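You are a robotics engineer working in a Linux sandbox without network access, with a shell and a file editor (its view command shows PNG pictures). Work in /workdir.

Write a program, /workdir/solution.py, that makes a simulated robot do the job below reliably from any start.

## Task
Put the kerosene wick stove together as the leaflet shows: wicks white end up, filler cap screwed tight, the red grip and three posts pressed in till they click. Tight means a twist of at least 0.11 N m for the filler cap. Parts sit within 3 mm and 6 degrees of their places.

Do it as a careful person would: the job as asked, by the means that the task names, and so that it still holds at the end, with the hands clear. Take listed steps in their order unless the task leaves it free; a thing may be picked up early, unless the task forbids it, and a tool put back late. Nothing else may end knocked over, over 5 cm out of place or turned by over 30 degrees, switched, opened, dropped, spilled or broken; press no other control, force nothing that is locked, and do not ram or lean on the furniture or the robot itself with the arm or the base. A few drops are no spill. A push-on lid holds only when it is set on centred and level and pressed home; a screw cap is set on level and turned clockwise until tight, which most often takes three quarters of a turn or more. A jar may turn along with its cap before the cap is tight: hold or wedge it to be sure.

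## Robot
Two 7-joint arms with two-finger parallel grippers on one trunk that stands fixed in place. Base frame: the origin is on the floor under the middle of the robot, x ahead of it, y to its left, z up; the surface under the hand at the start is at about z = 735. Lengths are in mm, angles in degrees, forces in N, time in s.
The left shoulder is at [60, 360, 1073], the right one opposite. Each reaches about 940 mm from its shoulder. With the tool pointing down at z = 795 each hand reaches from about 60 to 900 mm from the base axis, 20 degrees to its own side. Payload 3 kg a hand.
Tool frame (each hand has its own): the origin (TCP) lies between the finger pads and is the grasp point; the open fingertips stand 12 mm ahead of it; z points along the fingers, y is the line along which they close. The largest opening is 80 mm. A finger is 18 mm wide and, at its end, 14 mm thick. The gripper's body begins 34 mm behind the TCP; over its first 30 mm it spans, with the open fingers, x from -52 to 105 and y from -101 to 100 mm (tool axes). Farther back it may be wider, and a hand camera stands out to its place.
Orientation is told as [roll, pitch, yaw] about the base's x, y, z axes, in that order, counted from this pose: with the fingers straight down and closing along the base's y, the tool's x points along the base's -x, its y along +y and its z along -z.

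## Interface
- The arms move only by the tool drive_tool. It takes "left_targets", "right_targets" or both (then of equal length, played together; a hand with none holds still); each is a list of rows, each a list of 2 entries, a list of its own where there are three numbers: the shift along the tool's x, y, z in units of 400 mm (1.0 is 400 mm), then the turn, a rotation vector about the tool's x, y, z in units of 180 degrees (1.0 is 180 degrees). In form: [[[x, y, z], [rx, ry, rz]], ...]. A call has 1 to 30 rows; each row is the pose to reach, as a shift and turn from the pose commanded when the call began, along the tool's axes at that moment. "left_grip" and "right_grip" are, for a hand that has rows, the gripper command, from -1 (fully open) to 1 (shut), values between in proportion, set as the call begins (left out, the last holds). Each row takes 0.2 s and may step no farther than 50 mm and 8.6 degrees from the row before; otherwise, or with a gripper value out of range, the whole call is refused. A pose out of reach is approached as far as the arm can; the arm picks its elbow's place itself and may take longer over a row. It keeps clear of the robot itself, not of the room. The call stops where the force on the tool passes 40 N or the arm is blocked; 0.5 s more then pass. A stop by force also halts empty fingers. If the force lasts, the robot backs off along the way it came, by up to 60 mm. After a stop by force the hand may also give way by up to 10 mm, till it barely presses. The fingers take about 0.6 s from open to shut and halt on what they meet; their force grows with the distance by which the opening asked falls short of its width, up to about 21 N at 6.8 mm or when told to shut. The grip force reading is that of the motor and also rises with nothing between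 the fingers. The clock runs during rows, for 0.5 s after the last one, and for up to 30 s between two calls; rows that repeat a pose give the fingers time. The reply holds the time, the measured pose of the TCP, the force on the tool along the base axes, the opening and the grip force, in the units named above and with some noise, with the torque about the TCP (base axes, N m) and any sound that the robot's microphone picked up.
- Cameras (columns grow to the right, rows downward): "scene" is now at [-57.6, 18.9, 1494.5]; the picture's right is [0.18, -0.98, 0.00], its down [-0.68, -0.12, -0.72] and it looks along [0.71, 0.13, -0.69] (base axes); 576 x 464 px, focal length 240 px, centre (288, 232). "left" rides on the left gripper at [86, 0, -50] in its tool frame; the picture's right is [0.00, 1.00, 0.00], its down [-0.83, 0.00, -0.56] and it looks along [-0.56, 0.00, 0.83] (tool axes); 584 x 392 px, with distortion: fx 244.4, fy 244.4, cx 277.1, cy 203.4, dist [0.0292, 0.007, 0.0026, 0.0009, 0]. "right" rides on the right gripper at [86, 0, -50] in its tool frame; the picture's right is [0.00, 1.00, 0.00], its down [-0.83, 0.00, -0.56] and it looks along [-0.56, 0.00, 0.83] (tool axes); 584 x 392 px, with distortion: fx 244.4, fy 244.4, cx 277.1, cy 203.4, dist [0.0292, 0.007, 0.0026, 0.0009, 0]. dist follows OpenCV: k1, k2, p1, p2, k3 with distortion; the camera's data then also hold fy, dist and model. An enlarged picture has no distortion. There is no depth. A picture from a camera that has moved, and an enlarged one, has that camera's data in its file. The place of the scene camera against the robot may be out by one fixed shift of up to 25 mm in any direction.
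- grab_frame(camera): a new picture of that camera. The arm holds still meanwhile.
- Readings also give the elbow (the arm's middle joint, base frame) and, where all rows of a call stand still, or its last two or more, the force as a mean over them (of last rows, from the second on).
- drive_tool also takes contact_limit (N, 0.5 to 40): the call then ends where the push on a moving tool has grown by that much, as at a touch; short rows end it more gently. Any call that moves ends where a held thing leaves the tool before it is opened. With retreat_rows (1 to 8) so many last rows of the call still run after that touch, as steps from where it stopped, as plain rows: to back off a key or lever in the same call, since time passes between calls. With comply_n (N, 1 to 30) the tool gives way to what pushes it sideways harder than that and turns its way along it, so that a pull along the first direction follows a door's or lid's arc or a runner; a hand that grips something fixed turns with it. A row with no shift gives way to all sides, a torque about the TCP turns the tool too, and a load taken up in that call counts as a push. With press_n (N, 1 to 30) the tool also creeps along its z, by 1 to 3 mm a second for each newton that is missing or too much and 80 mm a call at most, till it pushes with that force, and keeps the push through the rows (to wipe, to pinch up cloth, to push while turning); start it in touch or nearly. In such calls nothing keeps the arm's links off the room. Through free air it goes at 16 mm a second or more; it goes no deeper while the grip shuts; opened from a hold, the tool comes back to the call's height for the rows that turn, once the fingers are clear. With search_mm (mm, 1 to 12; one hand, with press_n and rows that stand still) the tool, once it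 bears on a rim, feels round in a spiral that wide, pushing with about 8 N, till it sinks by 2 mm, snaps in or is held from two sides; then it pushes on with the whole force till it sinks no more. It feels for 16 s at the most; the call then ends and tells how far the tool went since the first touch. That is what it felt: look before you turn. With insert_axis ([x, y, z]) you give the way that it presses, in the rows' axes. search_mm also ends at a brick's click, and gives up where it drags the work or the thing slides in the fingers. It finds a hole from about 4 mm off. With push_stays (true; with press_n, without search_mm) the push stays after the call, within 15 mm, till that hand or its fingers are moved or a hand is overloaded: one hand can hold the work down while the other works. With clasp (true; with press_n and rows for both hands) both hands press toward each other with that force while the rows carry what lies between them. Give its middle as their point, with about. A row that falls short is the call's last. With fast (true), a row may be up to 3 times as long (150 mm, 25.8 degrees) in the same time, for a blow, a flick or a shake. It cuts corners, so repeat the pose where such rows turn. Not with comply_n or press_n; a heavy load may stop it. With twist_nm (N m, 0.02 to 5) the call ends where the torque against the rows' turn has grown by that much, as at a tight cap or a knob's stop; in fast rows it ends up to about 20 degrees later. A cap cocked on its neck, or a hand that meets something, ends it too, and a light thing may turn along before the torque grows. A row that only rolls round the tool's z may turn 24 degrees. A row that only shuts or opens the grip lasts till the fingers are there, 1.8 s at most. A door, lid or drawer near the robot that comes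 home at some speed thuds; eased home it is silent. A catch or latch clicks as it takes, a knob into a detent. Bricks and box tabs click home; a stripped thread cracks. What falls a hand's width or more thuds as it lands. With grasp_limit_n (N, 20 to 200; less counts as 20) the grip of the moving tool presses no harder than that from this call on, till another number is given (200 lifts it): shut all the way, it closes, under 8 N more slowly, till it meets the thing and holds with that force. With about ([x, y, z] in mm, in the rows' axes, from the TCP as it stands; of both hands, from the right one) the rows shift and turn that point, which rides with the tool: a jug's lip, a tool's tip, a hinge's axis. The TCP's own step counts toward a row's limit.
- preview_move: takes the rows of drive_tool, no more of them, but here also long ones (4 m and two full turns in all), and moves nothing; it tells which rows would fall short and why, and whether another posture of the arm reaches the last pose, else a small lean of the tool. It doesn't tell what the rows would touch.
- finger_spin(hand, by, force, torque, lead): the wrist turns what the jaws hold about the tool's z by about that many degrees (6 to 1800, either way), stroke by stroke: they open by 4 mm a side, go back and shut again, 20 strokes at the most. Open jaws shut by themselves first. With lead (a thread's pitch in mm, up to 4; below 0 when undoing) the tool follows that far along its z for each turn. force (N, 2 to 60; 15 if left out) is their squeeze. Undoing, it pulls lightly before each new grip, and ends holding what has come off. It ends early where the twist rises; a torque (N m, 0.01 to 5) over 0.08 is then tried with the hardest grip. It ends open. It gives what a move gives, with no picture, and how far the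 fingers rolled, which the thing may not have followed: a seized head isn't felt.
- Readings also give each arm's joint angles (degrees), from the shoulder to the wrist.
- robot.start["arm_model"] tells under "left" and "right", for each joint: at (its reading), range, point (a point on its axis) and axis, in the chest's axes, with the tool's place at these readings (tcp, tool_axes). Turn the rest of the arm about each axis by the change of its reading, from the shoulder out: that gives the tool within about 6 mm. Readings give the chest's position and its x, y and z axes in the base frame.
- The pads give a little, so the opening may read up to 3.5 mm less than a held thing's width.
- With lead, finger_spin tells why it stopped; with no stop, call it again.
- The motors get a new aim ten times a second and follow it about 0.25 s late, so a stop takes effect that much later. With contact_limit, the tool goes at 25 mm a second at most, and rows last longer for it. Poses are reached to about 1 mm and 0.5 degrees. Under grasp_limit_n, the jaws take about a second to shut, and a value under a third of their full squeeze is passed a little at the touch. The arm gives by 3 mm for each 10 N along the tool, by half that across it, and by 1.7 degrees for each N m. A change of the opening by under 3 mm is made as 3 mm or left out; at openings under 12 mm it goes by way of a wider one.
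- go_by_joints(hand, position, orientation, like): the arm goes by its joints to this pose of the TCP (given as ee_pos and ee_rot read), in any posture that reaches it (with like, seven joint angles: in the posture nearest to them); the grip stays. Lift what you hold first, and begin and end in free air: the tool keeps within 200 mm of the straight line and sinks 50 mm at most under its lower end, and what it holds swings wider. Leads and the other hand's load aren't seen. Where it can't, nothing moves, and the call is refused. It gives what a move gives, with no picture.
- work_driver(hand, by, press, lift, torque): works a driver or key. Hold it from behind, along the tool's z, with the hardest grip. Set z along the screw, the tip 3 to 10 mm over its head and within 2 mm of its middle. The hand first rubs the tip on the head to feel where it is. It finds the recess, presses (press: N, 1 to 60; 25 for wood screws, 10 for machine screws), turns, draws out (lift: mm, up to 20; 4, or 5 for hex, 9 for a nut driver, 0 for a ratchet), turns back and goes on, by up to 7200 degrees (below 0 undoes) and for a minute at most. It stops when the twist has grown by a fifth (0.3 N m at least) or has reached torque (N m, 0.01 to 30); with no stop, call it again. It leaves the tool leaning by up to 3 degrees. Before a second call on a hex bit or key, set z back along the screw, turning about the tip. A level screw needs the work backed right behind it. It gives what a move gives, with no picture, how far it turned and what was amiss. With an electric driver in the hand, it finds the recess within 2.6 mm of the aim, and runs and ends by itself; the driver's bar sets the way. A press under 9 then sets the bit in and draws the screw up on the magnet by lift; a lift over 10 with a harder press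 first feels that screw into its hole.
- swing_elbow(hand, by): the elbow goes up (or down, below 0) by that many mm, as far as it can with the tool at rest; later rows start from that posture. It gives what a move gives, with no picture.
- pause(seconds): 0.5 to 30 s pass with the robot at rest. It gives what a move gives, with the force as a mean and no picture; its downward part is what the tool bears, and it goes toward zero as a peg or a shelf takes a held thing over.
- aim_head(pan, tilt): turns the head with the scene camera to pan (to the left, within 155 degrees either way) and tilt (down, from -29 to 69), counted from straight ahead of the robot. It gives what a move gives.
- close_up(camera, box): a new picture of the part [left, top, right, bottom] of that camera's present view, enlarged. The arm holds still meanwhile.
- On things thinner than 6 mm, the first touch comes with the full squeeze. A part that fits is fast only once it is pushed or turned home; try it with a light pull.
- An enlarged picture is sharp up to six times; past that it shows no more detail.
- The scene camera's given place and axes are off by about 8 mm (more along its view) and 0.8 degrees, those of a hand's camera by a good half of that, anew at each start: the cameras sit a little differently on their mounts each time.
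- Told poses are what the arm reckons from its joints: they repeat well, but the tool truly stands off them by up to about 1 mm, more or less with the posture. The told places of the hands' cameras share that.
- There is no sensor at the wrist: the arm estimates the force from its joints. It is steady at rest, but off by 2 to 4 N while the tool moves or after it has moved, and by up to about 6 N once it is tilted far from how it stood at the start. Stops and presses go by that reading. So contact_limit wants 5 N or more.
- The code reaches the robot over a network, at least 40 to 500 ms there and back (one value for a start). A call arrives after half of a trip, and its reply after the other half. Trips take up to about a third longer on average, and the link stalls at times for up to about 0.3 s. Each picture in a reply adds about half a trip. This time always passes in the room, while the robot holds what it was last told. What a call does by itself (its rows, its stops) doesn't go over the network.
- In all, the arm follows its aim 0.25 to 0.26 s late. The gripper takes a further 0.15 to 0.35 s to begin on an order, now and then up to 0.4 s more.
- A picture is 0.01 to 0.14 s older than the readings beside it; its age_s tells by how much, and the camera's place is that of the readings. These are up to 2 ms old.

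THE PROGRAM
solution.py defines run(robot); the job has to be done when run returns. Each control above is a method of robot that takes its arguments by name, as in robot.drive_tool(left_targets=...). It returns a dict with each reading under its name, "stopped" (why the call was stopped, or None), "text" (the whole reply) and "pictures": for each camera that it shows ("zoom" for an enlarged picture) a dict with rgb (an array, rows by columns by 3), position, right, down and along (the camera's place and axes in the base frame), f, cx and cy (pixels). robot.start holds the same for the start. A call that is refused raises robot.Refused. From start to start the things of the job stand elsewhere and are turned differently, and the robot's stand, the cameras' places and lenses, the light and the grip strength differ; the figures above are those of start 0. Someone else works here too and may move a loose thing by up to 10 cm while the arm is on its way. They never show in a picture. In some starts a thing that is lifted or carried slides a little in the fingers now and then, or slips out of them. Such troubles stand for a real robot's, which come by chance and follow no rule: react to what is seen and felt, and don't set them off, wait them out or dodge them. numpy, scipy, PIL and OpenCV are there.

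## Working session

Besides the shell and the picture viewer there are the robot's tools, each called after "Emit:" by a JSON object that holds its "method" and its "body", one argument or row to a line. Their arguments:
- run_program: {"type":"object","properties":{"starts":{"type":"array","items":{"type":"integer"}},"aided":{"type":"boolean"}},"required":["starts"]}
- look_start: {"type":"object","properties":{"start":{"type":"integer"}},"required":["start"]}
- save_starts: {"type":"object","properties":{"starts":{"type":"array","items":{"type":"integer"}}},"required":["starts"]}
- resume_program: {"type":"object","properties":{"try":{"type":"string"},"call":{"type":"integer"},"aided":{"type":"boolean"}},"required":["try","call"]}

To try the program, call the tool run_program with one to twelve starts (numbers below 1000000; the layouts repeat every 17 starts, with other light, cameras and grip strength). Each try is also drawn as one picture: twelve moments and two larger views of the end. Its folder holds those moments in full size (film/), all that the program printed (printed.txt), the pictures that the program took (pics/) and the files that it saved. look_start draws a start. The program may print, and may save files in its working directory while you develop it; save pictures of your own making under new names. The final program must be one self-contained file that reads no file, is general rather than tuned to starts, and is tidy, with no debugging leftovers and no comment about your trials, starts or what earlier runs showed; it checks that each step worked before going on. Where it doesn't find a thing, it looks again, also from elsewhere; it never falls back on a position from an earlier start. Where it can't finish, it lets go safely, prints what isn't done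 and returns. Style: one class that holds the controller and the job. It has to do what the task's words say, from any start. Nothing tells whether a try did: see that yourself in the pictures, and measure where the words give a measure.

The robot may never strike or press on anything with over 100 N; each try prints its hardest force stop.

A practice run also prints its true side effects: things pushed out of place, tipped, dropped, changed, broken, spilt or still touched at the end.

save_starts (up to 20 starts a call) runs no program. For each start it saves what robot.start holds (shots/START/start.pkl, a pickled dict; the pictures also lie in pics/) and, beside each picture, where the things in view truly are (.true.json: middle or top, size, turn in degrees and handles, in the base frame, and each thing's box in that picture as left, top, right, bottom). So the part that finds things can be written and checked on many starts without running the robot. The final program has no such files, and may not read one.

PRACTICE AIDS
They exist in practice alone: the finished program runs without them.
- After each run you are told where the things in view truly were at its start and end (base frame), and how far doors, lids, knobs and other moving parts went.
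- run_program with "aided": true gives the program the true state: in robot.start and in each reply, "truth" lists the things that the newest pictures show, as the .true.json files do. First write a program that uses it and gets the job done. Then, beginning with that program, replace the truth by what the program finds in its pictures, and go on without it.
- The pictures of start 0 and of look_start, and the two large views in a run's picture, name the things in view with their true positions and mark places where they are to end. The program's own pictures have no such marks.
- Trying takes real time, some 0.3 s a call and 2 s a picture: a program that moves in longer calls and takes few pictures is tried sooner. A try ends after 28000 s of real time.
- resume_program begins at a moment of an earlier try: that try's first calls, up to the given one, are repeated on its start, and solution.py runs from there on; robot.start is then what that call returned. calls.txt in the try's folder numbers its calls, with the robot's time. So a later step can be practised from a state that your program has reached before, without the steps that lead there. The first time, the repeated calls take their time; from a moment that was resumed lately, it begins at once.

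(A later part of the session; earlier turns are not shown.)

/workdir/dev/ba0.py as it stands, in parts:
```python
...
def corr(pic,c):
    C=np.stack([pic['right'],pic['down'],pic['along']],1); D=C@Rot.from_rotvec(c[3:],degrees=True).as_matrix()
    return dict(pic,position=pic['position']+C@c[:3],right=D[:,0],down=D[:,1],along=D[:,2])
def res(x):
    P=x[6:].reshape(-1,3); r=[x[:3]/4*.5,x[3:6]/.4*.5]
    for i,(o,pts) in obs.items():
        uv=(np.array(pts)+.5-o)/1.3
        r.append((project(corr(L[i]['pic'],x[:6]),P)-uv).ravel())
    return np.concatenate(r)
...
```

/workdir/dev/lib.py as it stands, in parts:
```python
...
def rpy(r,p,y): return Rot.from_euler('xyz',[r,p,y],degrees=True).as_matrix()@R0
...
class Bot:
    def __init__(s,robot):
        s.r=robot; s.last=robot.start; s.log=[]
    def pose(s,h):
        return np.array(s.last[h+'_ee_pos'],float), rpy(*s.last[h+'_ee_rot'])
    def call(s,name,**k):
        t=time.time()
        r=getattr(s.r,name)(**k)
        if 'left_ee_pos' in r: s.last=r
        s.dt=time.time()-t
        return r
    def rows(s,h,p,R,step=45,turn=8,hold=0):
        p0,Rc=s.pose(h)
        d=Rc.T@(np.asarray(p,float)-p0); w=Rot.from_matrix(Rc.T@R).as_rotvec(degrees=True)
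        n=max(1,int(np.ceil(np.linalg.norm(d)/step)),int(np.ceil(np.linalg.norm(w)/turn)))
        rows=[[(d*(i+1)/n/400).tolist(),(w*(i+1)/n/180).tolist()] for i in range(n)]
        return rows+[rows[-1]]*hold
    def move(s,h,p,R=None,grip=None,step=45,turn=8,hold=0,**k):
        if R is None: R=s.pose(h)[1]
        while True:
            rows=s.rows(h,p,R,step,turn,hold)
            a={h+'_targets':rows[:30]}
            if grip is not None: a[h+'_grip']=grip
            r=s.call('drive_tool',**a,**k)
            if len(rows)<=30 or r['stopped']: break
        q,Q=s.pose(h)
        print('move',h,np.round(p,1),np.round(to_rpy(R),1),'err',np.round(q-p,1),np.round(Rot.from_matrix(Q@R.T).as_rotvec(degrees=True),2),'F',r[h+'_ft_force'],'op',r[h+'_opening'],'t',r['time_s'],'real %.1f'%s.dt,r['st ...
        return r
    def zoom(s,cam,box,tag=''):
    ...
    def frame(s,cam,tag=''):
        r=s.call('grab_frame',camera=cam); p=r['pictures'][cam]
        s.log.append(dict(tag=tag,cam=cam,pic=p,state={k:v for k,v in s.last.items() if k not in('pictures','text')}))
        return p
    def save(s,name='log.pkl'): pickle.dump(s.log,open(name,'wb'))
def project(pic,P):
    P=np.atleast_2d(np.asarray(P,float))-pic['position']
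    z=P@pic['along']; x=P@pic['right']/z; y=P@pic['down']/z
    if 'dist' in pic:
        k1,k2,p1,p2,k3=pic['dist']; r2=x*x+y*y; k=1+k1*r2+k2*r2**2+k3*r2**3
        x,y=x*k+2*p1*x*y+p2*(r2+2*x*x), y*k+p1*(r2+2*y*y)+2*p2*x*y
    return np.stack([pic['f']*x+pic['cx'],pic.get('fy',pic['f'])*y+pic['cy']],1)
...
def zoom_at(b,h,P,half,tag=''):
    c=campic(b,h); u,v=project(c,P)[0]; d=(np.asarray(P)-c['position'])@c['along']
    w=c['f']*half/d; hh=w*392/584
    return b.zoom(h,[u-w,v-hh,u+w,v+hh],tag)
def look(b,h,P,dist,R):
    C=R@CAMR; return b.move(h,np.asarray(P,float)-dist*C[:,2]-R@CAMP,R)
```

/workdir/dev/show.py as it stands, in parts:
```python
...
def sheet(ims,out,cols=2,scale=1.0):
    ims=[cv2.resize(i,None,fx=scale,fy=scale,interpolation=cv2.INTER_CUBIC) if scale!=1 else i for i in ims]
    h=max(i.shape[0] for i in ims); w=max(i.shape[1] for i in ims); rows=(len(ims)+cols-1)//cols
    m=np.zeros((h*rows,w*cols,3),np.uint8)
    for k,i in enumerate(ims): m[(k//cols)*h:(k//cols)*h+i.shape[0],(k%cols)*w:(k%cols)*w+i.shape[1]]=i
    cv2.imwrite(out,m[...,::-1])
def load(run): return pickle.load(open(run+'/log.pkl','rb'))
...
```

```bash
cd /workdir; cat $(ls -d runs/* | tail -1)/printed.txt | cut -c1-600
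```

```text
<class 'list'> ['wick tube', 'wick tube', 'wick tube', 'wick tube', 'wick tube', 'wick tube', 'narrow pierced sleeve', 'wide pierced sleeve', 'burner drum', 'flame spreader', 'pan support', 'filler cap', 'wick raiser grip', 'stove post', 'stove post', 'stove post']
0 [900, 15, 815] {'stopped': None, 'text': 'left hand would fall short: row 1 (row 1: the arm is stretched; short by 129.0 mm and 6.0 degrees; no clear posture reaches the last pose from here)', 'left hand would fall short': 'row 1 (row 1: the arm is stretched; short by 129.0 mm and 6.0 degrees; no clear posture reaches the last pose from here)', 'truth': [{'name': 'wick tube', 'centre': [691.0, -17.0, 770.0], 'size': [12.0, 12.0, 46.0], 'yaw': -178.0, 'tilt': 0, 'foot_top_z': [747.0, 793.0]}, {'name': 'wick tube', 'centre': [615.0, -67.0, 758.0], 'size': [12.0, 12.0, 46.0], 'yaw': 42.0, 'tilt
0 [941, 90, 905] {'stopped': None, 'text': 'left hand would fall short: row 1 (row 1: the arm is stretched; short by 136.0 mm and 5.0 degrees; no clear posture reaches the last pose from here)', 'left hand would fall short': 'row 1 (row 1: the arm is stretched; short by 136.0 mm and 5.0 degrees; no clear posture reaches the last pose from here)', 'truth': [{'name': 'wick tube', 'centre': [691.0, -17.0, 770.0], 'size': [12.0, 12.0, 46.0], 'yaw': -178.0, 'tilt': 0, 'foot_top_z': [747.0, 793.0]}, {'name': 'wick tube', 'centre': [615.0, -67.0, 758.0], 'size': [12.0, 12.0, 46.0], 'yaw': 42.0, 'tilt
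0 [991, 140, 905] {'stopped': None, 'text': 'left hand would fall short: row 1 (row 1: the arm is stretched; short by 173.0 mm and 5.0 degrees; no clear posture reaches the last pose from here)', 'left hand would fall short': 'row 1 (row 1: the arm is stretched; short by 173.0 mm and 5.0 degrees; no clear posture reaches the last pose from here)', 'truth': [{'name': 'wick tube', 'centre': [691.0, -17.0, 770.0], 'size': [12.0, 12.0, 46.0], 'yaw': -178.0, 'tilt': 0, 'foot_top_z': [747.0, 793.0]}, {'name': 'wick tube', 'centre': [615.0, -67.0, 758.0], 'size': [12.0, 12.0, 46.0], 'yaw': 42.0, 'til
20 [900, 15, 815] {'stopped': None, 'text': 'left hand would fall short: row 1 (row 1: the arm is stretched; short by 56.0 mm and 4.0 degrees; no clear posture reaches the last pose from here)', 'left hand would fall short': 'row 1 (row 1: the arm is stretched; short by 56.0 mm and 4.0 degrees; no clear posture reaches the last pose from here)', 'truth': [{'name': 'wick tube', 'centre': [691.0, -17.0, 770.0], 'size': [12.0, 12.0, 46.0], 'yaw': -178.0, 'tilt': 0, 'foot_top_z': [747.0, 793.0]}, {'name': 'wick tube', 'centre': [615.0, -67.0, 758.0], 'size': [12.0, 12.0, 46.0], 'yaw': 42.0, 'tilt'
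20 [941, 90, 905] {'stopped': None, 'text': 'left hand would fall short: row 1 (row 1: the arm is stretched; short by 65.0 mm and 4.0 degrees; no clear posture reaches the last pose from here)', 'left hand would fall short': 'row 1 (row 1: the arm is stretched; short by 65.0 mm and 4.0 degrees; no clear posture reaches the last pose from here)', 'truth': [{'name': 'wick tube', 'centre': [691.0, -17.0, 770.0], 'size': [12.0, 12.0, 46.0], 'yaw': -178.0, 'tilt': 0, 'foot_top_z': [747.0, 793.0]}, {'name': 'wick tube', 'centre': [615.0, -67.0, 758.0], 'size': [12.0, 12.0, 46.0], 'yaw': 42.0, 'tilt'
20 [991, 140, 905] {'stopped': None, 'text': 'left hand would fall short: row 1 (row 1: the arm is stretched; short by 109.0 mm and 6.0 degrees; no clear posture reaches the last pose from here)', 'left hand would fall short': 'row 1 (row 1: the arm is stretched; short by 109.0 mm and 6.0 degrees; no clear posture reaches the last pose from here)', 'truth': [{'name': 'wick tube', 'centre': [691.0, -17.0, 770.0], 'size': [12.0, 12.0, 46.0], 'yaw': -178.0, 'tilt': 0, 'foot_top_z': [747.0, 793.0]}, {'name': 'wick tube', 'centre': [615.0, -67.0, 758.0], 'size': [12.0, 12.0, 46.0], 'yaw': 42.0, 'ti
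40 [900, 15, 815] {'stopped': None, 'text': 'left hand would fall short: row 1 (row 1: the arm is stretched; short by 7.0 mm and 0.0 degrees; no clear posture reaches the last pose from here)', 'left hand would fall short': 'row 1 (row 1: the arm is stretched; short by 7.0 mm and 0.0 degrees; no clear posture reaches the last pose from here)', 'truth': [{'name': 'wick tube', 'centre': [691.0, -17.0, 770.0], 'size': [12.0, 12.0, 46.0], 'yaw': -178.0, 'tilt': 0, 'foot_top_z': [747.0, 793.0]}, {'name': 'wick tube', 'centre': [615.0, -67.0, 758.0], 'size': [12.0, 12.0, 46.0], 'yaw': 42.0, 'tilt': 
40 [941, 90, 905] {'stopped': None, 'text': 'left hand would fall short: row 1 (row 1: the arm is stretched; short by 6.0 mm and 0.0 degrees; no clear posture reaches the last pose from here)', 'left hand would fall short': 'row 1 (row 1: the arm is stretched; short by 6.0 mm and 0.0 degrees; no clear posture reaches the last pose from here)', 'truth': [{'name': 'wick tube', 'centre': [691.0, -17.0, 770.0], 'size': [12.0, 12.0, 46.0], 'yaw': -178.0, 'tilt': 0, 'foot_top_z': [747.0, 793.0]}, {'name': 'wick tube', 'centre': [615.0, -67.0, 758.0], 'size': [12.0, 12.0, 46.0], 'yaw': 42.0, 'tilt': 
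40 [991, 140, 905] {'stopped': None, 'text': 'left hand would fall short: row 1 (row 1: the arm is stretched; short by 50.0 mm and 4.0 degrees; no clear posture reaches the last pose from here)', 'left hand would fall short': 'row 1 (row 1: the arm is stretched; short by 50.0 mm and 4.0 degrees; no clear posture reaches the last pose from here)', 'truth': [{'name': 'wick tube', 'centre': [691.0, -17.0, 770.0], 'size': [12.0, 12.0, 46.0], 'yaw': -178.0, 'tilt': 0, 'foot_top_z': [747.0, 793.0]}, {'name': 'wick tube', 'centre': [615.0, -67.0, 758.0], 'size': [12.0, 12.0, 46.0], 'yaw': 42.0, 'tilt
53 [900, 15, 815] {'stopped': None, 'text': 'every row is in reach', 'every row is in reach': '', 'truth': [{'name': 'wick tube', 'centre': [691.0, -17.0, 770.0], 'size': [12.0, 12.0, 46.0], 'yaw': -178.0, 'tilt': 0, 'foot_top_z': [747.0, 793.0]}, {'name': 'wick tube', 'centre': [615.0, -67.0, 758.0], 'size': [12.0, 12.0, 46.0], 'yaw': 42.0, 'tilt': 0, 'foot_top_z': [735.0, 781.0]}, {'name': 'wick tube', 'centre': [726.0, -90.0, 770.0], 'size': [12.0, 12.0, 46.0], 'yaw': 87.0, 'tilt': 0, 'foot_top_z': [747.0, 793.0]}, {'name': 'wick tube', 'centre': [718.0, -133.0, 770.0], 'size': [12.0, 12.0,
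53 [941, 90, 905] {'stopped': None, 'text': 'every row is in reach', 'every row is in reach': '', 'truth': [{'name': 'wick tube', 'centre': [691.0, -17.0, 770.0], 'size': [12.0, 12.0, 46.0], 'yaw': -178.0, 'tilt': 0, 'foot_top_z': [747.0, 793.0]}, {'name': 'wick tube', 'centre': [615.0, -67.0, 758.0], 'size': [12.0, 12.0, 46.0], 'yaw': 42.0, 'tilt': 0, 'foot_top_z': [735.0, 781.0]}, {'name': 'wick tube', 'centre': [726.0, -90.0, 770.0], 'size': [12.0, 12.0, 46.0], 'yaw': 87.0, 'tilt': 0, 'foot_top_z': [747.0, 793.0]}, {'name': 'wick tube', 'centre': [718.0, -133.0, 770.0], 'size': [12.0, 12.0,
53 [991, 140, 905] {'stopped': None, 'text': 'left hand would fall short: row 1 (row 1: the arm is stretched; short by 31.0 mm and 4.0 degrees; no clear posture reaches the last pose from here)', 'left hand would fall short': 'row 1 (row 1: the arm is stretched; short by 31.0 mm and 4.0 degrees; no clear posture reaches the last pose from here)', 'truth': [{'name': 'wick tube', 'centre': [691.0, -17.0, 770.0], 'size': [12.0, 12.0, 46.0], 'yaw': -178.0, 'tilt': 0, 'foot_top_z': [747.0, 793.0]}, {'name': 'wick tube', 'centre': [615.0, -67.0, 758.0], 'size': [12.0, 12.0, 46.0], 'yaw': 42.0, 'tilt
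move left [700  90 900] [  0. -30.   0.] err [ 0.   0.1 -0.1] [0.17 0.   0.2 ] F [0.7, 2.6, 1.6] op 40.0 t 4.8 real 2.8 None []
['wick tube', 'wick tube', 'wick tube', 'wick tube', 'wick tube', 'wick tube', 'narrow pierced sleeve', 'wide pierced sleeve', 'burner drum', 'flame spreader', 'pan support', 'filler cap', 'wick raiser grip', 'stove post', 'stove post', 'stove post']
[]
move left [690  90 800] [  0. -40.   0.] err [ 0.3  1.1 -0.5] [ 0.  -0.1  0. ] F [-0.2, 0.4, -0.3] op 0.0 t 7.2 real 3.4 None []
move left [735  90 775] [  0. -40.   0.] err [-1.1 -1.2  0.7] [ 0.   0.  -0.1] F [-1.3, -0.6, 1.1] op 0.0 t 8.4 real 1.6 None []
move left [765  90 775] [  0.  -40.   -0.1] err [ 0.   1.1 -0.6] [0. 0. 0.] F [-4.0, -0.7, 2.6] op 0.0 t 10.8 real 8.1 None []
[{'name': 'stove work board', 'centre': [797.0, 90.0, 753.0], 'size': [880.0, 340.0, 37.0], 'yaw': -90.0, 'tilt': 0, 'foot_top_z': [735.0, 772.0]}, {'name': 'stove tank', 'centre': [886.0, 90.0, 782.0], 'size': [212.0, 212.0, 70.0], 'yaw': -92.0, 'tilt': 0, 'foot_top_z': [747.0, 817.0]}]
move left [690 120 830] [0. 0. 0.] err [ 0.4 -1.2  0. ] [-0.2 -0.1 -0.2] F [2.2, -0.7, -1.1] op 0.0 t 14.2 real 5.5 None []
move left [595 120 830] [0. 0. 0.] err [0.3 0.2 0.2] [0.2 0.1 0.2] F [3.1, 2.1, -1.0] op 0.0 t 15.5 real 1.7 None []
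move left [595 120 751] [0. 0. 0.] err [ 0.3 -1.3  0.2] [-0.2  0.1 -0.3] F [0.4, 1.9, -0.6] op 0.0 t 16.6 real 1.5 None []
move left [635 120 751] [-0.2  0.1 -0.3] err [-4.6  0.1 -0.6] [ 0.1  0.3 -0.1] F [-13.8, 1.8, 5.8] op 0.0 t 19.3 real 8.9 None []
[]
move left [595 120 900] [0. 0. 0.] err [ 3.3  1.  -0.7] [ 0.  -0.1  0.1] F [2.1, 0.4, -1.1] op 0.0 t 21.5 real 6.0 None []
```

```bash
cd /workdir; cat > solution.py <<'E'
import sys,os
sys.path.insert(0,'/workdir/dev')
from lib import *
def run(robot):
    t0=time.time()
    b=Bot(robot)
    post=max([t['centre'] for t in robot.start['truth'] if 'post' in t['name']],key=lambda c:c[1])
    T=np.array([post[0]+130,post[1]+265,0])
    S=T+[-42,72.7,0]
    b.move('left',S+[0,0,900],rpy(0,-12,-10),grip=-0.1)
    b.move('left',S+[0,0,812],rpy(0,-12,-10))
    b.move('left',S+[0,0,812],rpy(0,-12,-10),grip=1,hold=3)
    b.move('left',S+[-65,25,812],rpy(0,-12,-10),step=12)
    b.move('left',S+[-65,25,812],rpy(0,-12,-10),grip=-0.1,hold=3)
    b.move('left',S+[-100,25,950],rpy(0,0,0))
    r=b.call('grab_frame',camera='scene'); print([t for t in r['truth'] if 'board' in t['name'] or 'tank' in t['name']])
    print('real',t0%10000,time.time()%10000)
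E
```

```text
(no output)
```

Emit:
{"method": "run_program", "body": {
  "starts": [0,8,1,7],
  "aided": true
}}

```text
start 0: the program ran to its end; ended at 12 s after 7 calls; force stops 2, the hardest at 40 N; side effects: none; picture: runs/007_start0/film.png
truly, at the start (base frame, mm): wick tube middle [691.0, -17.0, 770.0], turned -178.0 degrees; wick tube middle [615.0, -67.0, 758.0], turned 42.0 degrees; wick tube middle [726.0, -90.0, 770.0], turned 87.0 degrees; wick tube middle [718.0, -133.0, 770.0], turned 162.0 degrees; wick tube middle [667.0, -326.0, 770.0], turned 119.0 degrees; wick tube middle [754.0, -241.0, 770.0], turned -4.0 degrees; narrow pierced sleeve middle [807.0, 280.0, 789.0], turned -90.0 degrees; wide pierced sleeve middle [899.0, -297.0, 792.0], turned -115.0 degrees; burner drum middle [842.0, -125.0, 801.0], turned -90.0 degrees; flame spreader middle [677.0, 240.0, 760.0], turned -90.0 degrees; pan support middle [692.0, 456.0, 757.0], turned -80.0 degrees; filler cap middle [667.0, 175.0, 756.0], turned 166.0 degrees; wick raiser grip middle [662.0, 28.0, 757.0], turned -114.0 degrees; stove post middle [727.0, -175.0, 814.0], turned -90.0 degrees; stove post middle [727.0, -220.0, 814.0], turned -90.0 degrees; stove post middle [727.0, -265.0, 814.0], turned -90.0 degrees
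truly, at the end (base frame, mm): wick tube middle [691.0, -17.0, 770.0], turned -178.0 degrees; wick tube middle [615.0, -67.0, 758.0], turned 42.0 degrees; wick tube middle [726.0, -90.0, 770.0], turned 87.0 degrees; wick tube middle [718.0, -133.0, 770.0], turned 163.0 degrees; wick tube middle [667.0, -326.0, 770.0], turned 120.0 degrees; wick tube middle [754.0, -241.0, 770.0], turned -4.0 degrees; narrow pierced sleeve middle [807.0, 280.0, 789.0], turned -90.0 degrees; wide pierced sleeve middle [899.0, -297.0, 792.0], turned -115.0 degrees; burner drum middle [842.0, -125.0, 801.0], turned -90.0 degrees; flame spreader middle [677.0, 240.0, 760.0], turned -90.0 degrees; pan support middle [692.0, 456.0, 757.0], turned -80.0 degrees; filler cap middle [667.0, 175.0, 756.0], turned 166.0 degrees; wick raiser grip middle [662.0, 28.0, 757.0], turned -114.0 degrees; stove post middle [727.0, -175.0, 814.0], turned -90.0 degrees; stove post middle [727.0, -220.0, 814.0], turned -90.0 degrees; stove post middle [727.0, -265.0, 814.0], turned -90.0 degrees
move left [815.  162.7 900. ] [ -0. -12. -10.] err [ 0.1 -0.1  0. ] [-0.08  0.12 -0.12] F [0.8, -0.7, 0.2] op 44.0 t 3.1 real 3.1 None []
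move left [815.  162.7 812. ] [ -0. -12. -10.] err [0.6 1.7 5.2] [ 0.05  0.3  -0.2 ] F [-1.0, 1.3, 3.2] op 43.8 t 4.5 real 2.3 stopped in row 2 (left hand): the force on the tool passed its limit at 40 N (the readings are from after the stop); the commanded pose is now the measured one []
move left [815.  162.7 812. ] [ -0. -12. -10.] err [ 0.2 -1.2  4.2] [-0.24 -0.26 -0.14] F [0.7, 0.4, 9.9] op 21.1 t 6.0 real 3.4 None []
move left [750.  187.7 812. ] [ -0. -12. -10.] err [ 2.6 -1.   3. ] [-0.15 -0.89  0.6 ] F [7.7, -2.0, 9.2] op 19.8 t 8.0 real 6.1 None []
move left [750.  187.7 812. ] [ -0. -12. -10.] err [-1.4  1.  -2.5] [0.23 0.77 0.12] F [-0.2, 0.4, 0.1] op 35.5 t 9.2 real 3.2 stopped in row 3 (left hand): the force on the tool passed its limit at 40 N (the readings are from after the stop); the commanded pose is now the measured one []
move left [715.  187.7 950. ] [0. 0. 0.] err [ 0.3 -0.6 -0.8] [ 0.2 -0.3  0. ] F [-0.5, -1.0, -1.6] op 34.7 t 11.5 real 3.3 None []
[]
real 2156.1910858154297 2178.7660505771637

start 8: the program ran to its end; ended at 11 s after 7 calls; force stops 0; side effects: none; picture: runs/007_start8/film.png
truly, at the start (base frame, mm): wick tube middle [730.0, -133.0, 770.0], turned -177.0 degrees; wick tube middle [735.0, -88.0, 770.0], turned -114.0 degrees; wick tube middle [742.0, -29.0, 770.0], turned 166.0 degrees; wick tube middle [665.0, -39.0, 758.0], turned -51.0 degrees; wick tube middle [678.0, -150.0, 770.0], turned -163.0 degrees; wick tube middle [729.0, -274.0, 770.0], turned 176.0 degrees; narrow pierced sleeve middle [857.0, 330.0, 789.0], turned -90.0 degrees; wide pierced sleeve middle [918.0, -286.0, 792.0], turned 156.0 degrees; burner drum middle [929.0, -131.0, 801.0], turned 0.0 degrees; flame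 spreader middle [718.0, 285.0, 760.0], turned -76.0 degrees; pan support middle [854.0, 480.0, 757.0], turned -96.0 degrees; filler cap middle [727.0, 180.0, 756.0], turned -90.0 degrees; wick raiser grip middle [699.0, 130.0, 757.0], turned -163.0 degrees; stove post middle [777.0, -125.0, 814.0], turned -90.0 degrees; stove post middle [777.0, -170.0, 814.0], turned -90.0 degrees; stove post middle [777.0, -215.0, 814.0], turned -90.0 degrees
truly, at the end (base frame, mm): wick tube middle [730.0, -133.0, 770.0], turned -177.0 degrees; wick tube middle [735.0, -88.0, 770.0], turned -114.0 degrees; wick tube middle [742.0, -29.0, 770.0], turned 166.0 degrees; wick tube middle [665.0, -39.0, 758.0], turned -51.0 degrees; wick tube middle [678.0, -150.0, 770.0], turned -163.0 degrees; wick tube middle [729.0, -274.0, 770.0], turned 176.0 degrees; narrow pierced sleeve middle [857.0, 330.0, 789.0], turned -90.0 degrees; wide pierced sleeve middle [918.0, -286.0, 792.0], turned 156.0 degrees; burner drum middle [929.0, -131.0, 801.0], turned 0.0 degrees; flame spreader middle [718.0, 285.0, 760.0], turned -76.0 degrees; pan support middle [854.0, 480.0, 757.0], turned -96.0 degrees; filler cap middle [727.0, 180.0, 756.0], turned -90.0 degrees; wick raiser grip middle [699.0, 130.0, 757.0], turned -163.0 degrees; stove post middle [777.0, -125.0, 814.0], turned -90.0 degrees; stove post middle [777.0, -170.0, 814.0], turned -90.0 degrees; stove post middle [777.0, -215.0, 814.0], turned -90.0 degrees
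move left [865.  212.7 900. ] [ -0. -12. -10.] err [-0.2 -0.6 -0.2] [ 0.15  0.28 -0.18] F [-1.1, 0.2, -0.9] op 44.0 t 2.5 real 2.4 None []
move left [865.  212.7 812. ] [ -0. -12. -10.] err [1.8 0.5 5.5] [-0.68 -0.49  0.27] F [-4.7, 3.2, 10.9] op 43.8 t 3.7 real 1.4 None []
move left [865.  212.7 812. ] [ -0. -12. -10.] err [ 0.8 -0.8  3.8] [-0.15 -0.28 -0.22] F [-2.1, 3.0, 14.7] op 21.1 t 5.3 real 3.3 None []
move left [800.  237.7 812. ] [ -0. -12. -10.] err [ 2.  -1.7  2.2] [ 0.24 -0.35  0.26] F [8.4, -2.3, 13.1] op 19.9 t 7.4 real 4.9 None []
move left [800.  237.7 812. ] [ -0. -12. -10.] err [-1.3  3.4 -2.5] [0.15 0.28 0.02] F [2.5, 0.7, 13.8] op 43.3 t 9.0 real 3.4 None []
move left [765.  237.7 950. ] [0. 0. 0.] err [-1.4 -2.  -7.7] [ 0.4  0.4 -0.1] F [-1.2, 0.5, 0.3] op 43.9 t 10.7 real 2.5 None []
[]
real 2149.4892196655273 2168.637325525284

start 1: the program ran to its end; ended at 10 s after 7 calls; force stops 1, the hardest at 40 N; side effects: none; picture: runs/007_start1/film.png
truly, at the start (base frame, mm): wick tube middle [711.0, -22.0, 770.0], turned 138.0 degrees; wick tube middle [614.0, -98.0, 758.0], turned -117.0 degrees; wick tube middle [689.0, -125.0, 770.0], turned -132.0 degrees; wick tube middle [632.0, 30.0, 770.0], turned -165.0 degrees; wick tube middle [765.0, -187.0, 770.0], turned -59.0 degrees; wick tube middle [699.0, -202.0, 770.0], turned 98.0 degrees; narrow pierced sleeve middle [807.0, 330.0, 789.0], turned -90.0 degrees; wide pierced sleeve middle [862.0, -253.0, 792.0], turned 151.0 degrees; burner drum middle [842.0, -75.0, 801.0], turned -90.0 degrees; flame spreader middle [677.0, 290.0, 760.0], turned -90.0 degrees; pan support middle [812.0, 513.0, 757.0], turned 94.0 degrees; filler cap middle [677.0,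 180.0, 756.0], turned -90.0 degrees; wick raiser grip middle [688.0, 67.0, 757.0], turned -117.0 degrees; stove post middle [727.0, -125.0, 814.0], turned -90.0 degrees; stove post middle [727.0, -170.0, 814.0], turned -90.0 degrees; stove post middle [727.0, -215.0, 814.0], turned -90.0 degrees
truly, at the end (base frame, mm): wick tube middle [711.0, -22.0, 770.0], turned 138.0 degrees; wick tube middle [614.0, -98.0, 758.0], turned -117.0 degrees; wick tube middle [689.0, -125.0, 770.0], turned -132.0 degrees; wick tube middle [632.0, 30.0, 770.0], turned -165.0 degrees; wick tube middle [765.0, -187.0, 770.0], turned -59.0 degrees; wick tube middle [699.0, -202.0, 770.0], turned 98.0 degrees; narrow pierced sleeve middle [807.0, 330.0, 789.0], turned -90.0 degrees; wide pierced sleeve middle [862.0, -253.0, 792.0], turned 151.0 degrees; burner drum middle [842.0, -75.0, 801.0], turned -90.0 degrees; flame spreader middle [677.0, 290.0, 760.0], turned -90.0 degrees; pan support middle [812.0, 513.0, 757.0], turned 94.0 degrees; filler cap middle [677.0, 180.0, 756.0], turned -90.0 degrees; wick raiser grip middle [688.0, 67.0, 757.0], turned -117.0 degrees; stove post middle [727.0, -125.0, 814.0], turned -90.0 degrees; stove post middle [727.0, -170.0, 814.0], turned -90.0 degrees; stove post middle [727.0, -215.0, 814.0], turned -90.0 degrees
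move left [815.  212.7 900. ] [ -0. -12. -10.] err [-0.5  0.1  0.9] [-0.03  0.41 -0.02] F [0.1, 0.5, -0.2] op 44.0 t 2.5 real 2.5 None []
move left [815.  212.7 812. ] [ -0. -12. -10.] err [ 2.9 -0.3  6.5] [-0.52 -0.72 -0.09] F [-0.7, 1.0, 10.7] op 44.0 t 3.5 real 1.3 None []
move left [815.  212.7 812. ] [ -0. -12. -10.] err [ 0.6 -0.3  3.2] [ 0.12 -0.43 -0.06] F [-1.2, 0.1, 16.7] op 21.1 t 5.5 real 4.1 None []
move left [750.  237.7 812. ] [ -0. -12. -10.] err [ 2.9 -2.1  2.8] [-0.02 -0.71  0.42] F [8.0, -3.6, 19.6] op 20.0 t 7.4 real 7.4 None []
move left [750.  237.7 812. ] [ -0. -12. -10.] err [-1.  -0.4 -1.5] [-0.09  0.62 -0.04] F [0.7, -1.2, 1.6] op 40.3 t 8.6 real 2.6 stopped in row 3 (left hand): the force on the tool passed its limit at 40 N (the readings are from after the stop); the commanded pose is now the measured one []
move left [715.  237.7 950. ] [0. 0. 0.] err [-0.7  0.1 -1.7] [-0.1 -0.2  0.2] F [1.7, 0.0, -0.5] op 28.1 t 10.1 real 2.5 None []
[]
real 2149.363879919052 2170.652389526367

start 7: the program ran to its end; ended at 10 s after 7 calls; force stops 1, the hardest at 40 N; side effects: none; picture: runs/007_start7/film.png
truly, at the start (base frame, mm): wick tube middle [599.0, 27.0, 741.0], turned -95.0 degrees; wick tube middle [739.0, -33.0, 770.0], turned 98.0 degrees; wick tube middle [744.0, 0.0, 770.0], turned -116.0 degrees; wick tube middle [599.0, -89.0, 741.0], turned 91.0 degrees; wick tube middle [712.0, -198.0, 770.0], turned 81.0 degrees; wick tube middle [618.0, -213.0, 758.0], turned -58.0 degrees; narrow pierced sleeve middle [807.0, 380.0, 789.0], turned -90.0 degrees; wide pierced sleeve middle [839.0, -219.0, 792.0], turned 117.0 degrees; burner drum middle [842.0, -25.0, 801.0], turned -90.0 degrees; flame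 spreader middle [701.0, 396.0, 760.0], turned 67.0 degrees; pan support middle [784.0, 556.0, 757.0], turned -99.0 degrees; filler cap middle [664.0, 218.0, 756.0], turned -134.0 degrees; wick raiser grip middle [657.0, 272.0, 757.0], turned -99.0 degrees; stove post middle [727.0, -75.0, 814.0], turned -90.0 degrees; stove post middle [727.0, -120.0, 814.0], turned -90.0 degrees; stove post middle [727.0, -165.0, 814.0], turned -90.0 degrees
truly, at the end (base frame, mm): wick tube middle [599.0, 27.0, 741.0], turned -95.0 degrees; wick tube middle [739.0, -33.0, 770.0], turned 98.0 degrees; wick tube middle [744.0, 0.0, 770.0], turned -116.0 degrees; wick tube middle [599.0, -89.0, 741.0], turned 91.0 degrees; wick tube middle [712.0, -198.0, 770.0], turned 81.0 degrees; wick tube middle [618.0, -213.0, 758.0], turned -58.0 degrees; narrow pierced sleeve middle [807.0, 380.0, 789.0], turned -90.0 degrees; wide pierced sleeve middle [839.0, -219.0, 792.0], turned 117.0 degrees; burner drum middle [842.0, -25.0, 801.0], turned -90.0 degrees; flame spreader middle [701.0, 396.0, 760.0], turned 67.0 degrees; pan support middle [784.0, 556.0, 757.0], turned -99.0 degrees; filler cap middle [664.0, 218.0, 756.0], turned -134.0 degrees; wick raiser grip middle [657.0, 272.0, 757.0], turned -99.0 degrees; stove post middle [727.0, -75.0, 814.0], turned -90.0 degrees; stove post middle [727.0, -120.0, 814.0], turned -90.0 degrees; stove post middle [727.0, -165.0, 814.0], turned -90.0 degrees
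move left [815.  262.7 900. ] [ -0. -12. -10.] err [-0.7 -0.2 -0.3] [ 0.13  0.18 -0.08] F [1.7, 0.7, 1.4] op 44.0 t 2.4 real 2.3 None []
move left [815.  262.7 812. ] [ -0. -12. -10.] err [0.1 0.2 7.5] [-0.1   0.02 -0.12] F [-0.7, 0.1, 4.0] op 44.0 t 3.7 real 1.7 stopped in row 2 (left hand): the force on the tool passed its limit at 40 N (the readings are from after the stop); the commanded pose is now the measured one []
move left [815.  262.7 812. ] [ -0. -12. -10.] err [ 1.1 -1.3  6.8] [-0.02 -0.1  -0.1 ] F [-2.5, -2.9, 13.2] op 21.2 t 5.2 real 3.2 None []
move left [750.  287.7 812. ] [ -0. -12. -10.] err [ 4.5 -0.9  5.3] [-0.17 -0.99  0.4 ] F [11.9, -3.6, 18.1] op 19.8 t 7.0 real 4.8 None []
move left [750.  287.7 812. ] [ -0. -12. -10.] err [-1.6  4.7 -1.3] [-0.19  0.64 -0.06] F [5.1, 4.0, 18.4] op 43.2 t 8.5 real 3.1 None []
move left [715.  287.7 950. ] [0. 0. 0.] err [ -2.8  -3.9 -11.4] [ 0.4  0.4 -0. ] F [2.0, -0.4, 0.9] op 43.8 t 10.1 real 2.3 None []
[]
real 2150.4932956695557 2168.6429736614227
```

```bash
cd /workdir; cat > dev/fitc.py <<'E'
import sys; sys.path.insert(0,'dev')
from show import *
from ba0 import corr,res,least_squares
L=load('runs/005_start0')
s=least_squares(lambda x: np.r_[res(x),(x[6+30:6+32]-[857,90])*3],np.r_[np.zeros(6),np.tile([832,100,810],12)])
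cal=s.x[:6]
def circ(c,r,n=90):
    a=np.linspace(0,2*np.pi,n); return np.asarray(c,float)+r*np.stack([np.cos(a),np.sin(a),0*a],1)
def draw(pic,curves,box,S):
    x0,y0,x1,y1=box
    im=cv2.resize(np.ascontiguousarray(pic['rgb'][y0:y1,x0:x1]),None,fx=S,fy=S,interpolation=cv2.INTER_CUBIC)
    for P in curves:
        for u,v in (project(pic,P)-[x0,y0])*S-.5: cv2.circle(im,(int(round(u)),int(round(v))),0,(255,0,255),1)
    return im
if __name__=='__main__':
    print(cal.round(2),np.std(s.fun)); print(s.x[6:].reshape(-1,3).round(1))
    T=np.array([857,90,0.]); pol=lambda r,a,z:T+[r*np.cos(np.radians(a)),r*np.sin(np.radians(a)),z]
    C=[]
    for a in range(0,360,60): C+=[circ(pol(36,a,815),8.5,30),circ(pol(36,a,815),6.5,24)]
    for a in range(0,360,120): C+=[circ(pol(83.5,a,812),11,36),circ(pol(83.5,a,812),7.5,24),circ(pol(83.5,a,795),11,24)]
    C+=[circ(pol(87,180,807),10.5,36),circ(pol(87,180,795),10.5,24),circ(pol(0,0,809),22),circ(pol(0,0,805),62),circ(pol(0,0,803),49),circ(pol(0,0,749),106,200),circ(pol(0,0,790),105,200),circ(pol(87,-60,812),2.5,10),circ(pol(87,-60,799),7,20)]
    sheet([draw(corr(L[i]['pic'],cal),C,(80,0,480,360),2.2) for i in (7,11)],'tmp/a.png',2)
E
python3 dev/fitc.py
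```

```text
[ 1.14 -0.42 17.79 -0.    0.13  0.31] 0.5347053566586288
[[776.5  90.  807.1]
 [817.9  22.2 811.2]
 [819.  157.5 810.9]
 [935.3  89.3 811.9]
 [824.2  89.9 813.7]
 [840.8  60.4 814. ]
 [874.   60.9 814.5]
 [891.3  89.5 814. ]
 [874.8 118.7 813.9]
 [841.  119.  814. ]
 [857.2  89.8 808.9]
 [897.5  19.4 810.8]]
```

View /workdir/tmp/a.png

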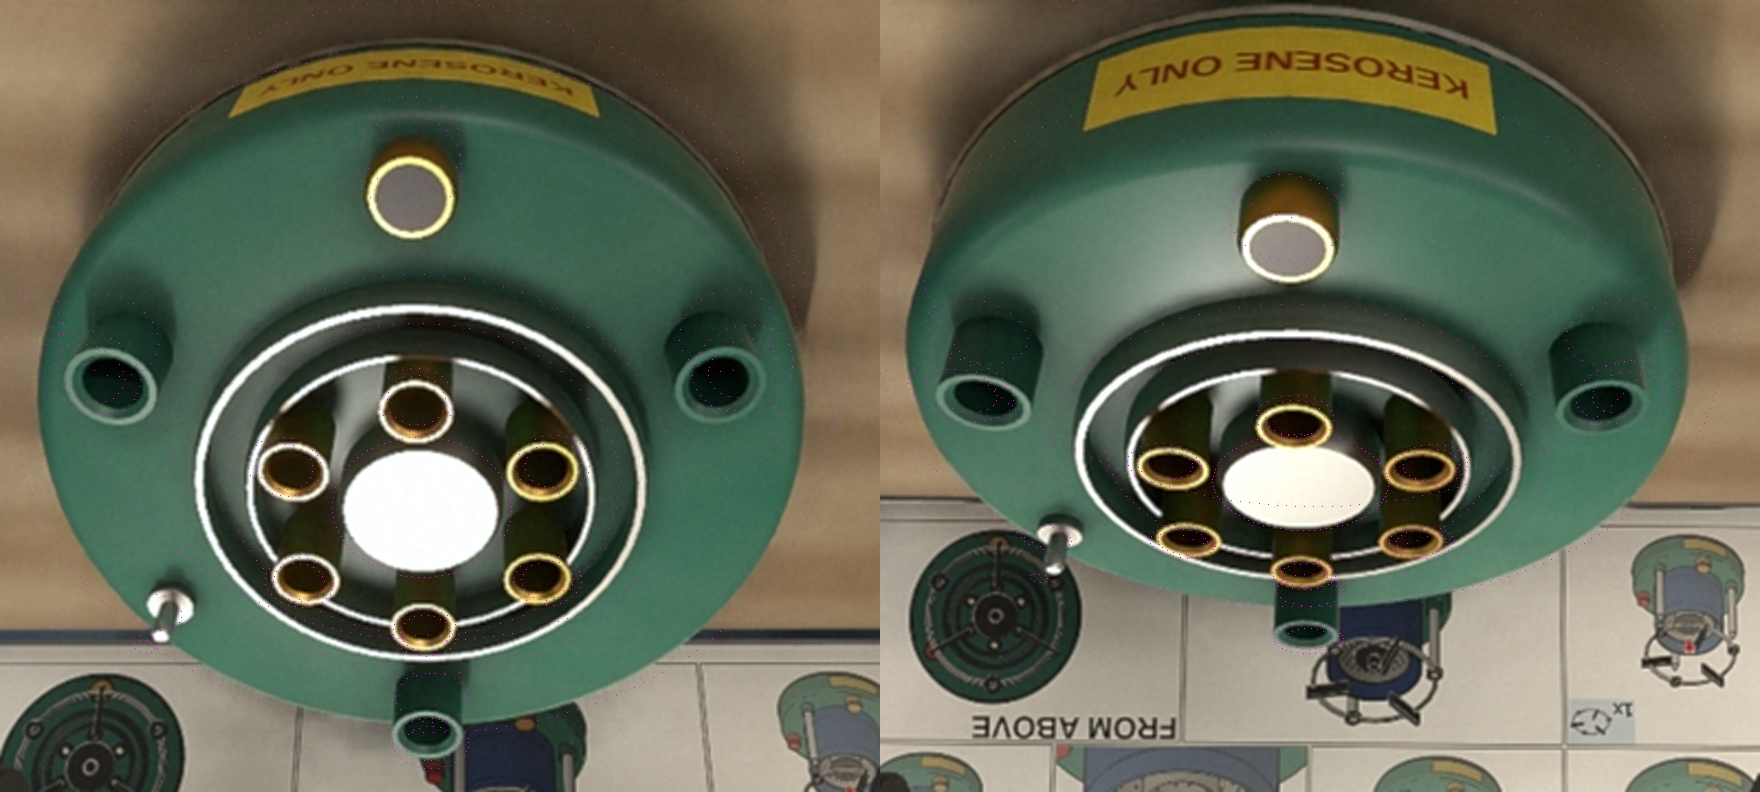

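```bash
cd /workdir; python3 - <<'E'
import re
s=open('dev/lib.py').read()
s=s.replace("s.r=robot; s.last=robot.start; s.log=[]","s.r=robot; s.last=robot.start; s.log=[]; s.cmd={h:s.pose(h) for h in ('left','right')}; s.quiet=False")
s=s.replace("        p0,Rc=s.pose(h)\n        d=Rc.T","        p0,Rc=s.cmd[h]\n        d=Rc.T")
s=s.replace("if R is None: R=s.pose(h)[1]","if R is None: R=s.cmd[h][1]")
s=s.replace("""            r=s.call('drive_tool',**a,**k)
""","""            r=s.call('drive_tool',**a,**k)
            p0,Rc=s.cmd[h]; e=rows[:30][-1]
            s.cmd[h]=(p0+Rc@np.array(e[0])*400,Rc@Rot.from_rotvec(np.array(e[1])*np.pi).as_matrix())
            if r['stopped'] or 'press_n' in k or 'comply_n' in k or np.linalg.norm(s.cmd[h][0]-s.pose(h)[0])>15: s.cmd[h]=s.pose(h)
""")
s=s.replace("'real %.1f'%s.dt,r['stopped'],list(r.get('pictures',{})))","r['stopped'] or '',extra(r))")
s+='''
def extra(r):
    known=('time_s','left_','right_','chest','head pan','left joints','right joints')
    return ' | '.join(l for l in r['text'].split('\\n') if not l.startswith(known) and not l.startswith('stopped'))
def tank0(robot):
    post=max([t['centre'] for t in robot.start['truth'] if 'post' in t['name']],key=lambda c:c[1])
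    return np.array([post[0]+130,post[1]+265,0.])
def pol(r,a,z=0): return np.array([r*np.cos(np.radians(a)),r*np.sin(np.radians(a)),z])
def truth(b,names,cam='scene'):
    r=b.call('grab_frame',camera=cam); out=[t for t in r['truth'] if any(n in t['name'] for n in names)]
    for t in out: print('   T',t['name'],t['centre'],'yaw',t['yaw'],'tilt',t['tilt'],t['foot_top_z'])
    return out
def done():
    print('.'*1500)
'''
open('dev/lib.py','w').write(s)
E
cat > solution.py <<'E'
import sys,os
sys.path.insert(0,'/workdir/dev')
from lib import *
def run(robot):
    b=Bot(robot)
    K=np.array([807,190,810.])
    for d,o in [(330,(0,0,0)),(200,(0,0,0)),(200,(0,-30,0)),(330,(0,-30,0)),(250,(25,-10,30)),(220,(0,0,70)),(220,(-25,-10,0)),(220,(0,0,-60)),(250,(0,15,-10))]:
        look(b,'left',K,d,rpy(*o)); zoom_at(b,'left',K,150,'tank')
    b.move('left',[650,190,950],rpy(0,0,0))
    R=rpy(0,-35,0)@Rot.from_euler('z',170,degrees=True).as_matrix()
    R2=rpy(0,-35,0)@Rot.from_euler('z',-170,degrees=True).as_matrix()
    print([ (k,v) for k,v in b.last.items() if 'allow' in k])
    p=np.array([700,190,950.])
    for i in range(3):
        b.move('left',p,rpy(0,0,0),hold=i*2)
    for dx in (0.3,0.6,0.9,1.2,0.9,0.6,0.3,0):
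        b.move('left',p+[dx,dx,dx],rpy(0,0,0))
    for P,half in (([702,366,756],35),([582,179,757],35),([627,340,760],50),([757,380,800],80),([567,25,758],45)):
        look(b,'left',P,200,rpy(0,-30,0)); zoom_at(b,'left',P,half,'part')
        look(b,'left',P,200,rpy(0,25,0)); zoom_at(b,'left',P,half,'part')
    for o in ((0,25,0),(0,-30,0)):
        P=[654,551,757]; look(b,'left',P,260,rpy(*o)); zoom_at(b,'left',P,150,'pan')
    b.move('left',[600,300,1000],rpy(0,0,0))
    b.frame('left','wide'); b.frame('scene','wide'); b.frame('right','wide')
    b.save()
E
```

```text
(no output)
```

Emit:
{"method": "run_program", "body": {
  "starts": [15]
}}

```text
start 15: the program ran to its end; ended at 92 s after 58 calls; force stops 0; side effects: none; picture: runs/008_start15/film.png
truly, at the start (base frame, mm): wick tube middle [640.0, -81.0, 770.0], turned -58.0 degrees; wick tube middle [694.0, -13.0, 770.0], turned 66.0 degrees; wick tube middle [694.0, 16.0, 770.0], turned -122.0 degrees; wick tube middle [567.0, 25.0, 758.0], turned 105.0 degrees; wick tube middle [718.0, -135.0, 770.0], turned -21.0 degrees; wick tube middle [714.0, -205.0, 770.0], turned -83.0 degrees; narrow pierced sleeve middle [757.0, 380.0, 789.0], turned -90.0 degrees; wide pierced sleeve middle [798.0, -216.0, 792.0], turned 83.0 degrees; burner drum middle [792.0, -25.0, 801.0], turned -90.0 degrees; flame spreader middle [627.0, 340.0, 760.0], turned -90.0 degrees; pan support middle [654.0, 551.0, 757.0], turned 77.0 degrees; filler cap middle [702.0, 366.0, 756.0], turned -85.0 degrees; wick raiser grip middle [582.0, 179.0, 757.0], turned 162.0 degrees; stove post middle [677.0, -75.0, 814.0], turned -90.0 degrees; stove post middle [677.0, -120.0, 814.0], turned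 -90.0 degrees; stove post middle [677.0, -165.0, 814.0], turned -90.0 degrees
truly, at the end (base frame, mm): wick tube middle [640.0, -81.0, 770.0], turned -58.0 degrees; wick tube middle [694.0, -13.0, 770.0], turned 66.0 degrees; wick tube middle [694.0, 16.0, 770.0], turned -122.0 degrees; wick tube middle [567.0, 25.0, 758.0], turned 105.0 degrees; wick tube middle [718.0, -135.0, 770.0], turned -21.0 degrees; wick tube middle [714.0, -205.0, 770.0], turned -83.0 degrees; narrow pierced sleeve middle [757.0, 380.0, 789.0], turned -90.0 degrees; wide pierced sleeve middle [798.0, -216.0, 792.0], turned 83.0 degrees; burner drum middle [792.0, -25.0, 801.0], turned -90.0 degrees; flame spreader middle [627.0, 340.0, 760.0], turned -90.0 degrees; pan support middle [654.0, 551.0, 757.0], turned 77.0 degrees; filler cap middle [702.0, 366.0, 756.0], turned -85.0 degrees; wick raiser grip middle [582.0, 179.0, 757.0], turned 162.0 degrees; stove post middle [677.0, -75.0, 814.0], turned -90.0 degrees; stove post middle [677.0, -120.0, 814.0], turned -90.0 degrees; stove post middle [677.0, -165.0, 814.0], turned -90.0 degrees
. 0. 0.] err [-0.7  1.2 -0.2] [-0.  -0.2 -0.1] F [-0.5, -0.2, -2.2] op 79.9 t 38.0  
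move left [700.9 190.9 950.9] [0. 0. 0.] err [-1.   0.9 -0.5] [-0.  -0.2 -0.1] F [-0.6, -0.2, -2.1] op 79.9 t 39.0  
move left [701.2 191.2 951.2] [0. 0. 0.] err [-0.2  0.7 -0.5] [-0.  -0.2 -0.1] F [-0.7, 0.2, -2.4] op 79.9 t 40.1  
move left [700.9 190.9 950.9] [0. 0. 0.] err [-1.   0.7 -0.8] [-0.  -0.2 -0.1] F [-0.5, 0.8, -1.4] op 79.9 t 41.2  
move left [700.6 190.6 950.6] [0. 0. 0.] err [-0.7  1.  -0.3] [-0.  -0.2 -0.1] F [-0.5, 0.8, -1.3] op 79.9 t 42.3  
move left [700.3 190.3 950.3] [0. 0. 0.] err [-0.4  1.3  0. ] [-0.  -0.2 -0.1] F [-0.5, 0.8, -1.4] op 79.9 t 43.4  
move left [700. 190. 950.] [0. 0. 0.] err [-0.7  1.  -0.3] [-0.  -0.2 -0.1] F [-1.1, 0.2, -1.4] op 79.9 t 44.5  
move left [621.4 366.  842.7] [  0. -30.   0.] err [-0.1  0.8  0. ] [ 0.17 -0.    0.1 ] F [1.2, -0.7, -2.0] op 79.9 t 47.1  
move left [726.8 366.  871.8] [ 0. 25.  0.] err [ 0.   1.3 -0.8] [ 0.18 -0.   -0.08] F [0.5, 2.4, -0.6] op 79.9 t 50.8  
move left [501.4 179.  843.7] [  0. -30.   0.] err [-0.3  0.7 -0.7] [-0.  -0.2 -0.1] F [0.1, -0.7, -3.5] op 79.9 t 55.8  
move left [606.8 179.  872.8] [ 0. 25.  0.] err [-0.7  0.9 -0.5] [ 0.27 -0.1   0.07] F [-0.7, 1.5, -1.2] op 79.9 t 58.9  
move left [546.4 340.  846.7] [  0. -30.   0.] err [-0.6  1.4 -0.3] [-0.09  0.3   0.05] F [-0.5, -2.5, -3.4] op 79.9 t 62.2  
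move left [651.8 340.  875.8] [ 0. 25.  0.] err [-0.9  1.2  0.6] [-0.09  0.    0.04] F [-0.8, 1.1, -0.2] op 79.9 t 66.0  
move left [676.4 380.  886.7] [  0. -30.   0.] err [-0.2  0.7 -0.2] [-0.   0.1  0.2] F [0.9, -1.2, -3.5] op 79.9 t 68.9  
move left [781.8 380.  915.8] [ 0. 25.  0.] err [-6.   1.6 -0.7] [-0.  -2.7 -0.1] F [-1.2, 1.6, -1.6] op 79.9 t 72.1  left hand out of reach, approached as far as the arm can: row 7 (row 7: the arm is stretched; short by 5.0 mm and 2.0 degrees)
move left [486.4  25.  844.7] [  0. -30.   0.] err [ -2.3   0.9 -14.8] [ 0.01 -2.8   0.3 ] F [1.7, -1.4, -3.4] op 79.9 t 76.3  
move left [591.8  25.  873.8] [ 0. 25.  0.] err [ -3.8   0.6 -10.3] [-0.1  -2.6  -0.16] F [0.5, -0.1, -1.2] op 79.9 t 79.4  
move left [669.2 551.  932. ] [ 0. 25.  0.] err [-6.1  1.6 -5.6] [-0.28 -2.6   0.02] F [-0.3, 1.2, 0.6] op 79.9 t 83.2  
move left [519.4 551.  869.8] [  0. -30.   0.] err [ -3.1   0.7 -12.2] [ 0.17 -2.4   0.1 ] F [2.6, -1.6, -2.4] op 79.9 t 86.2  
move left [ 600  300 1000] [0. 0. 0.] err [-9.2  2.8 -9. ] [-0.  -2.5 -0.2] F [-0.1, -0.9, -2.7] op 79.9 t 89.9
```

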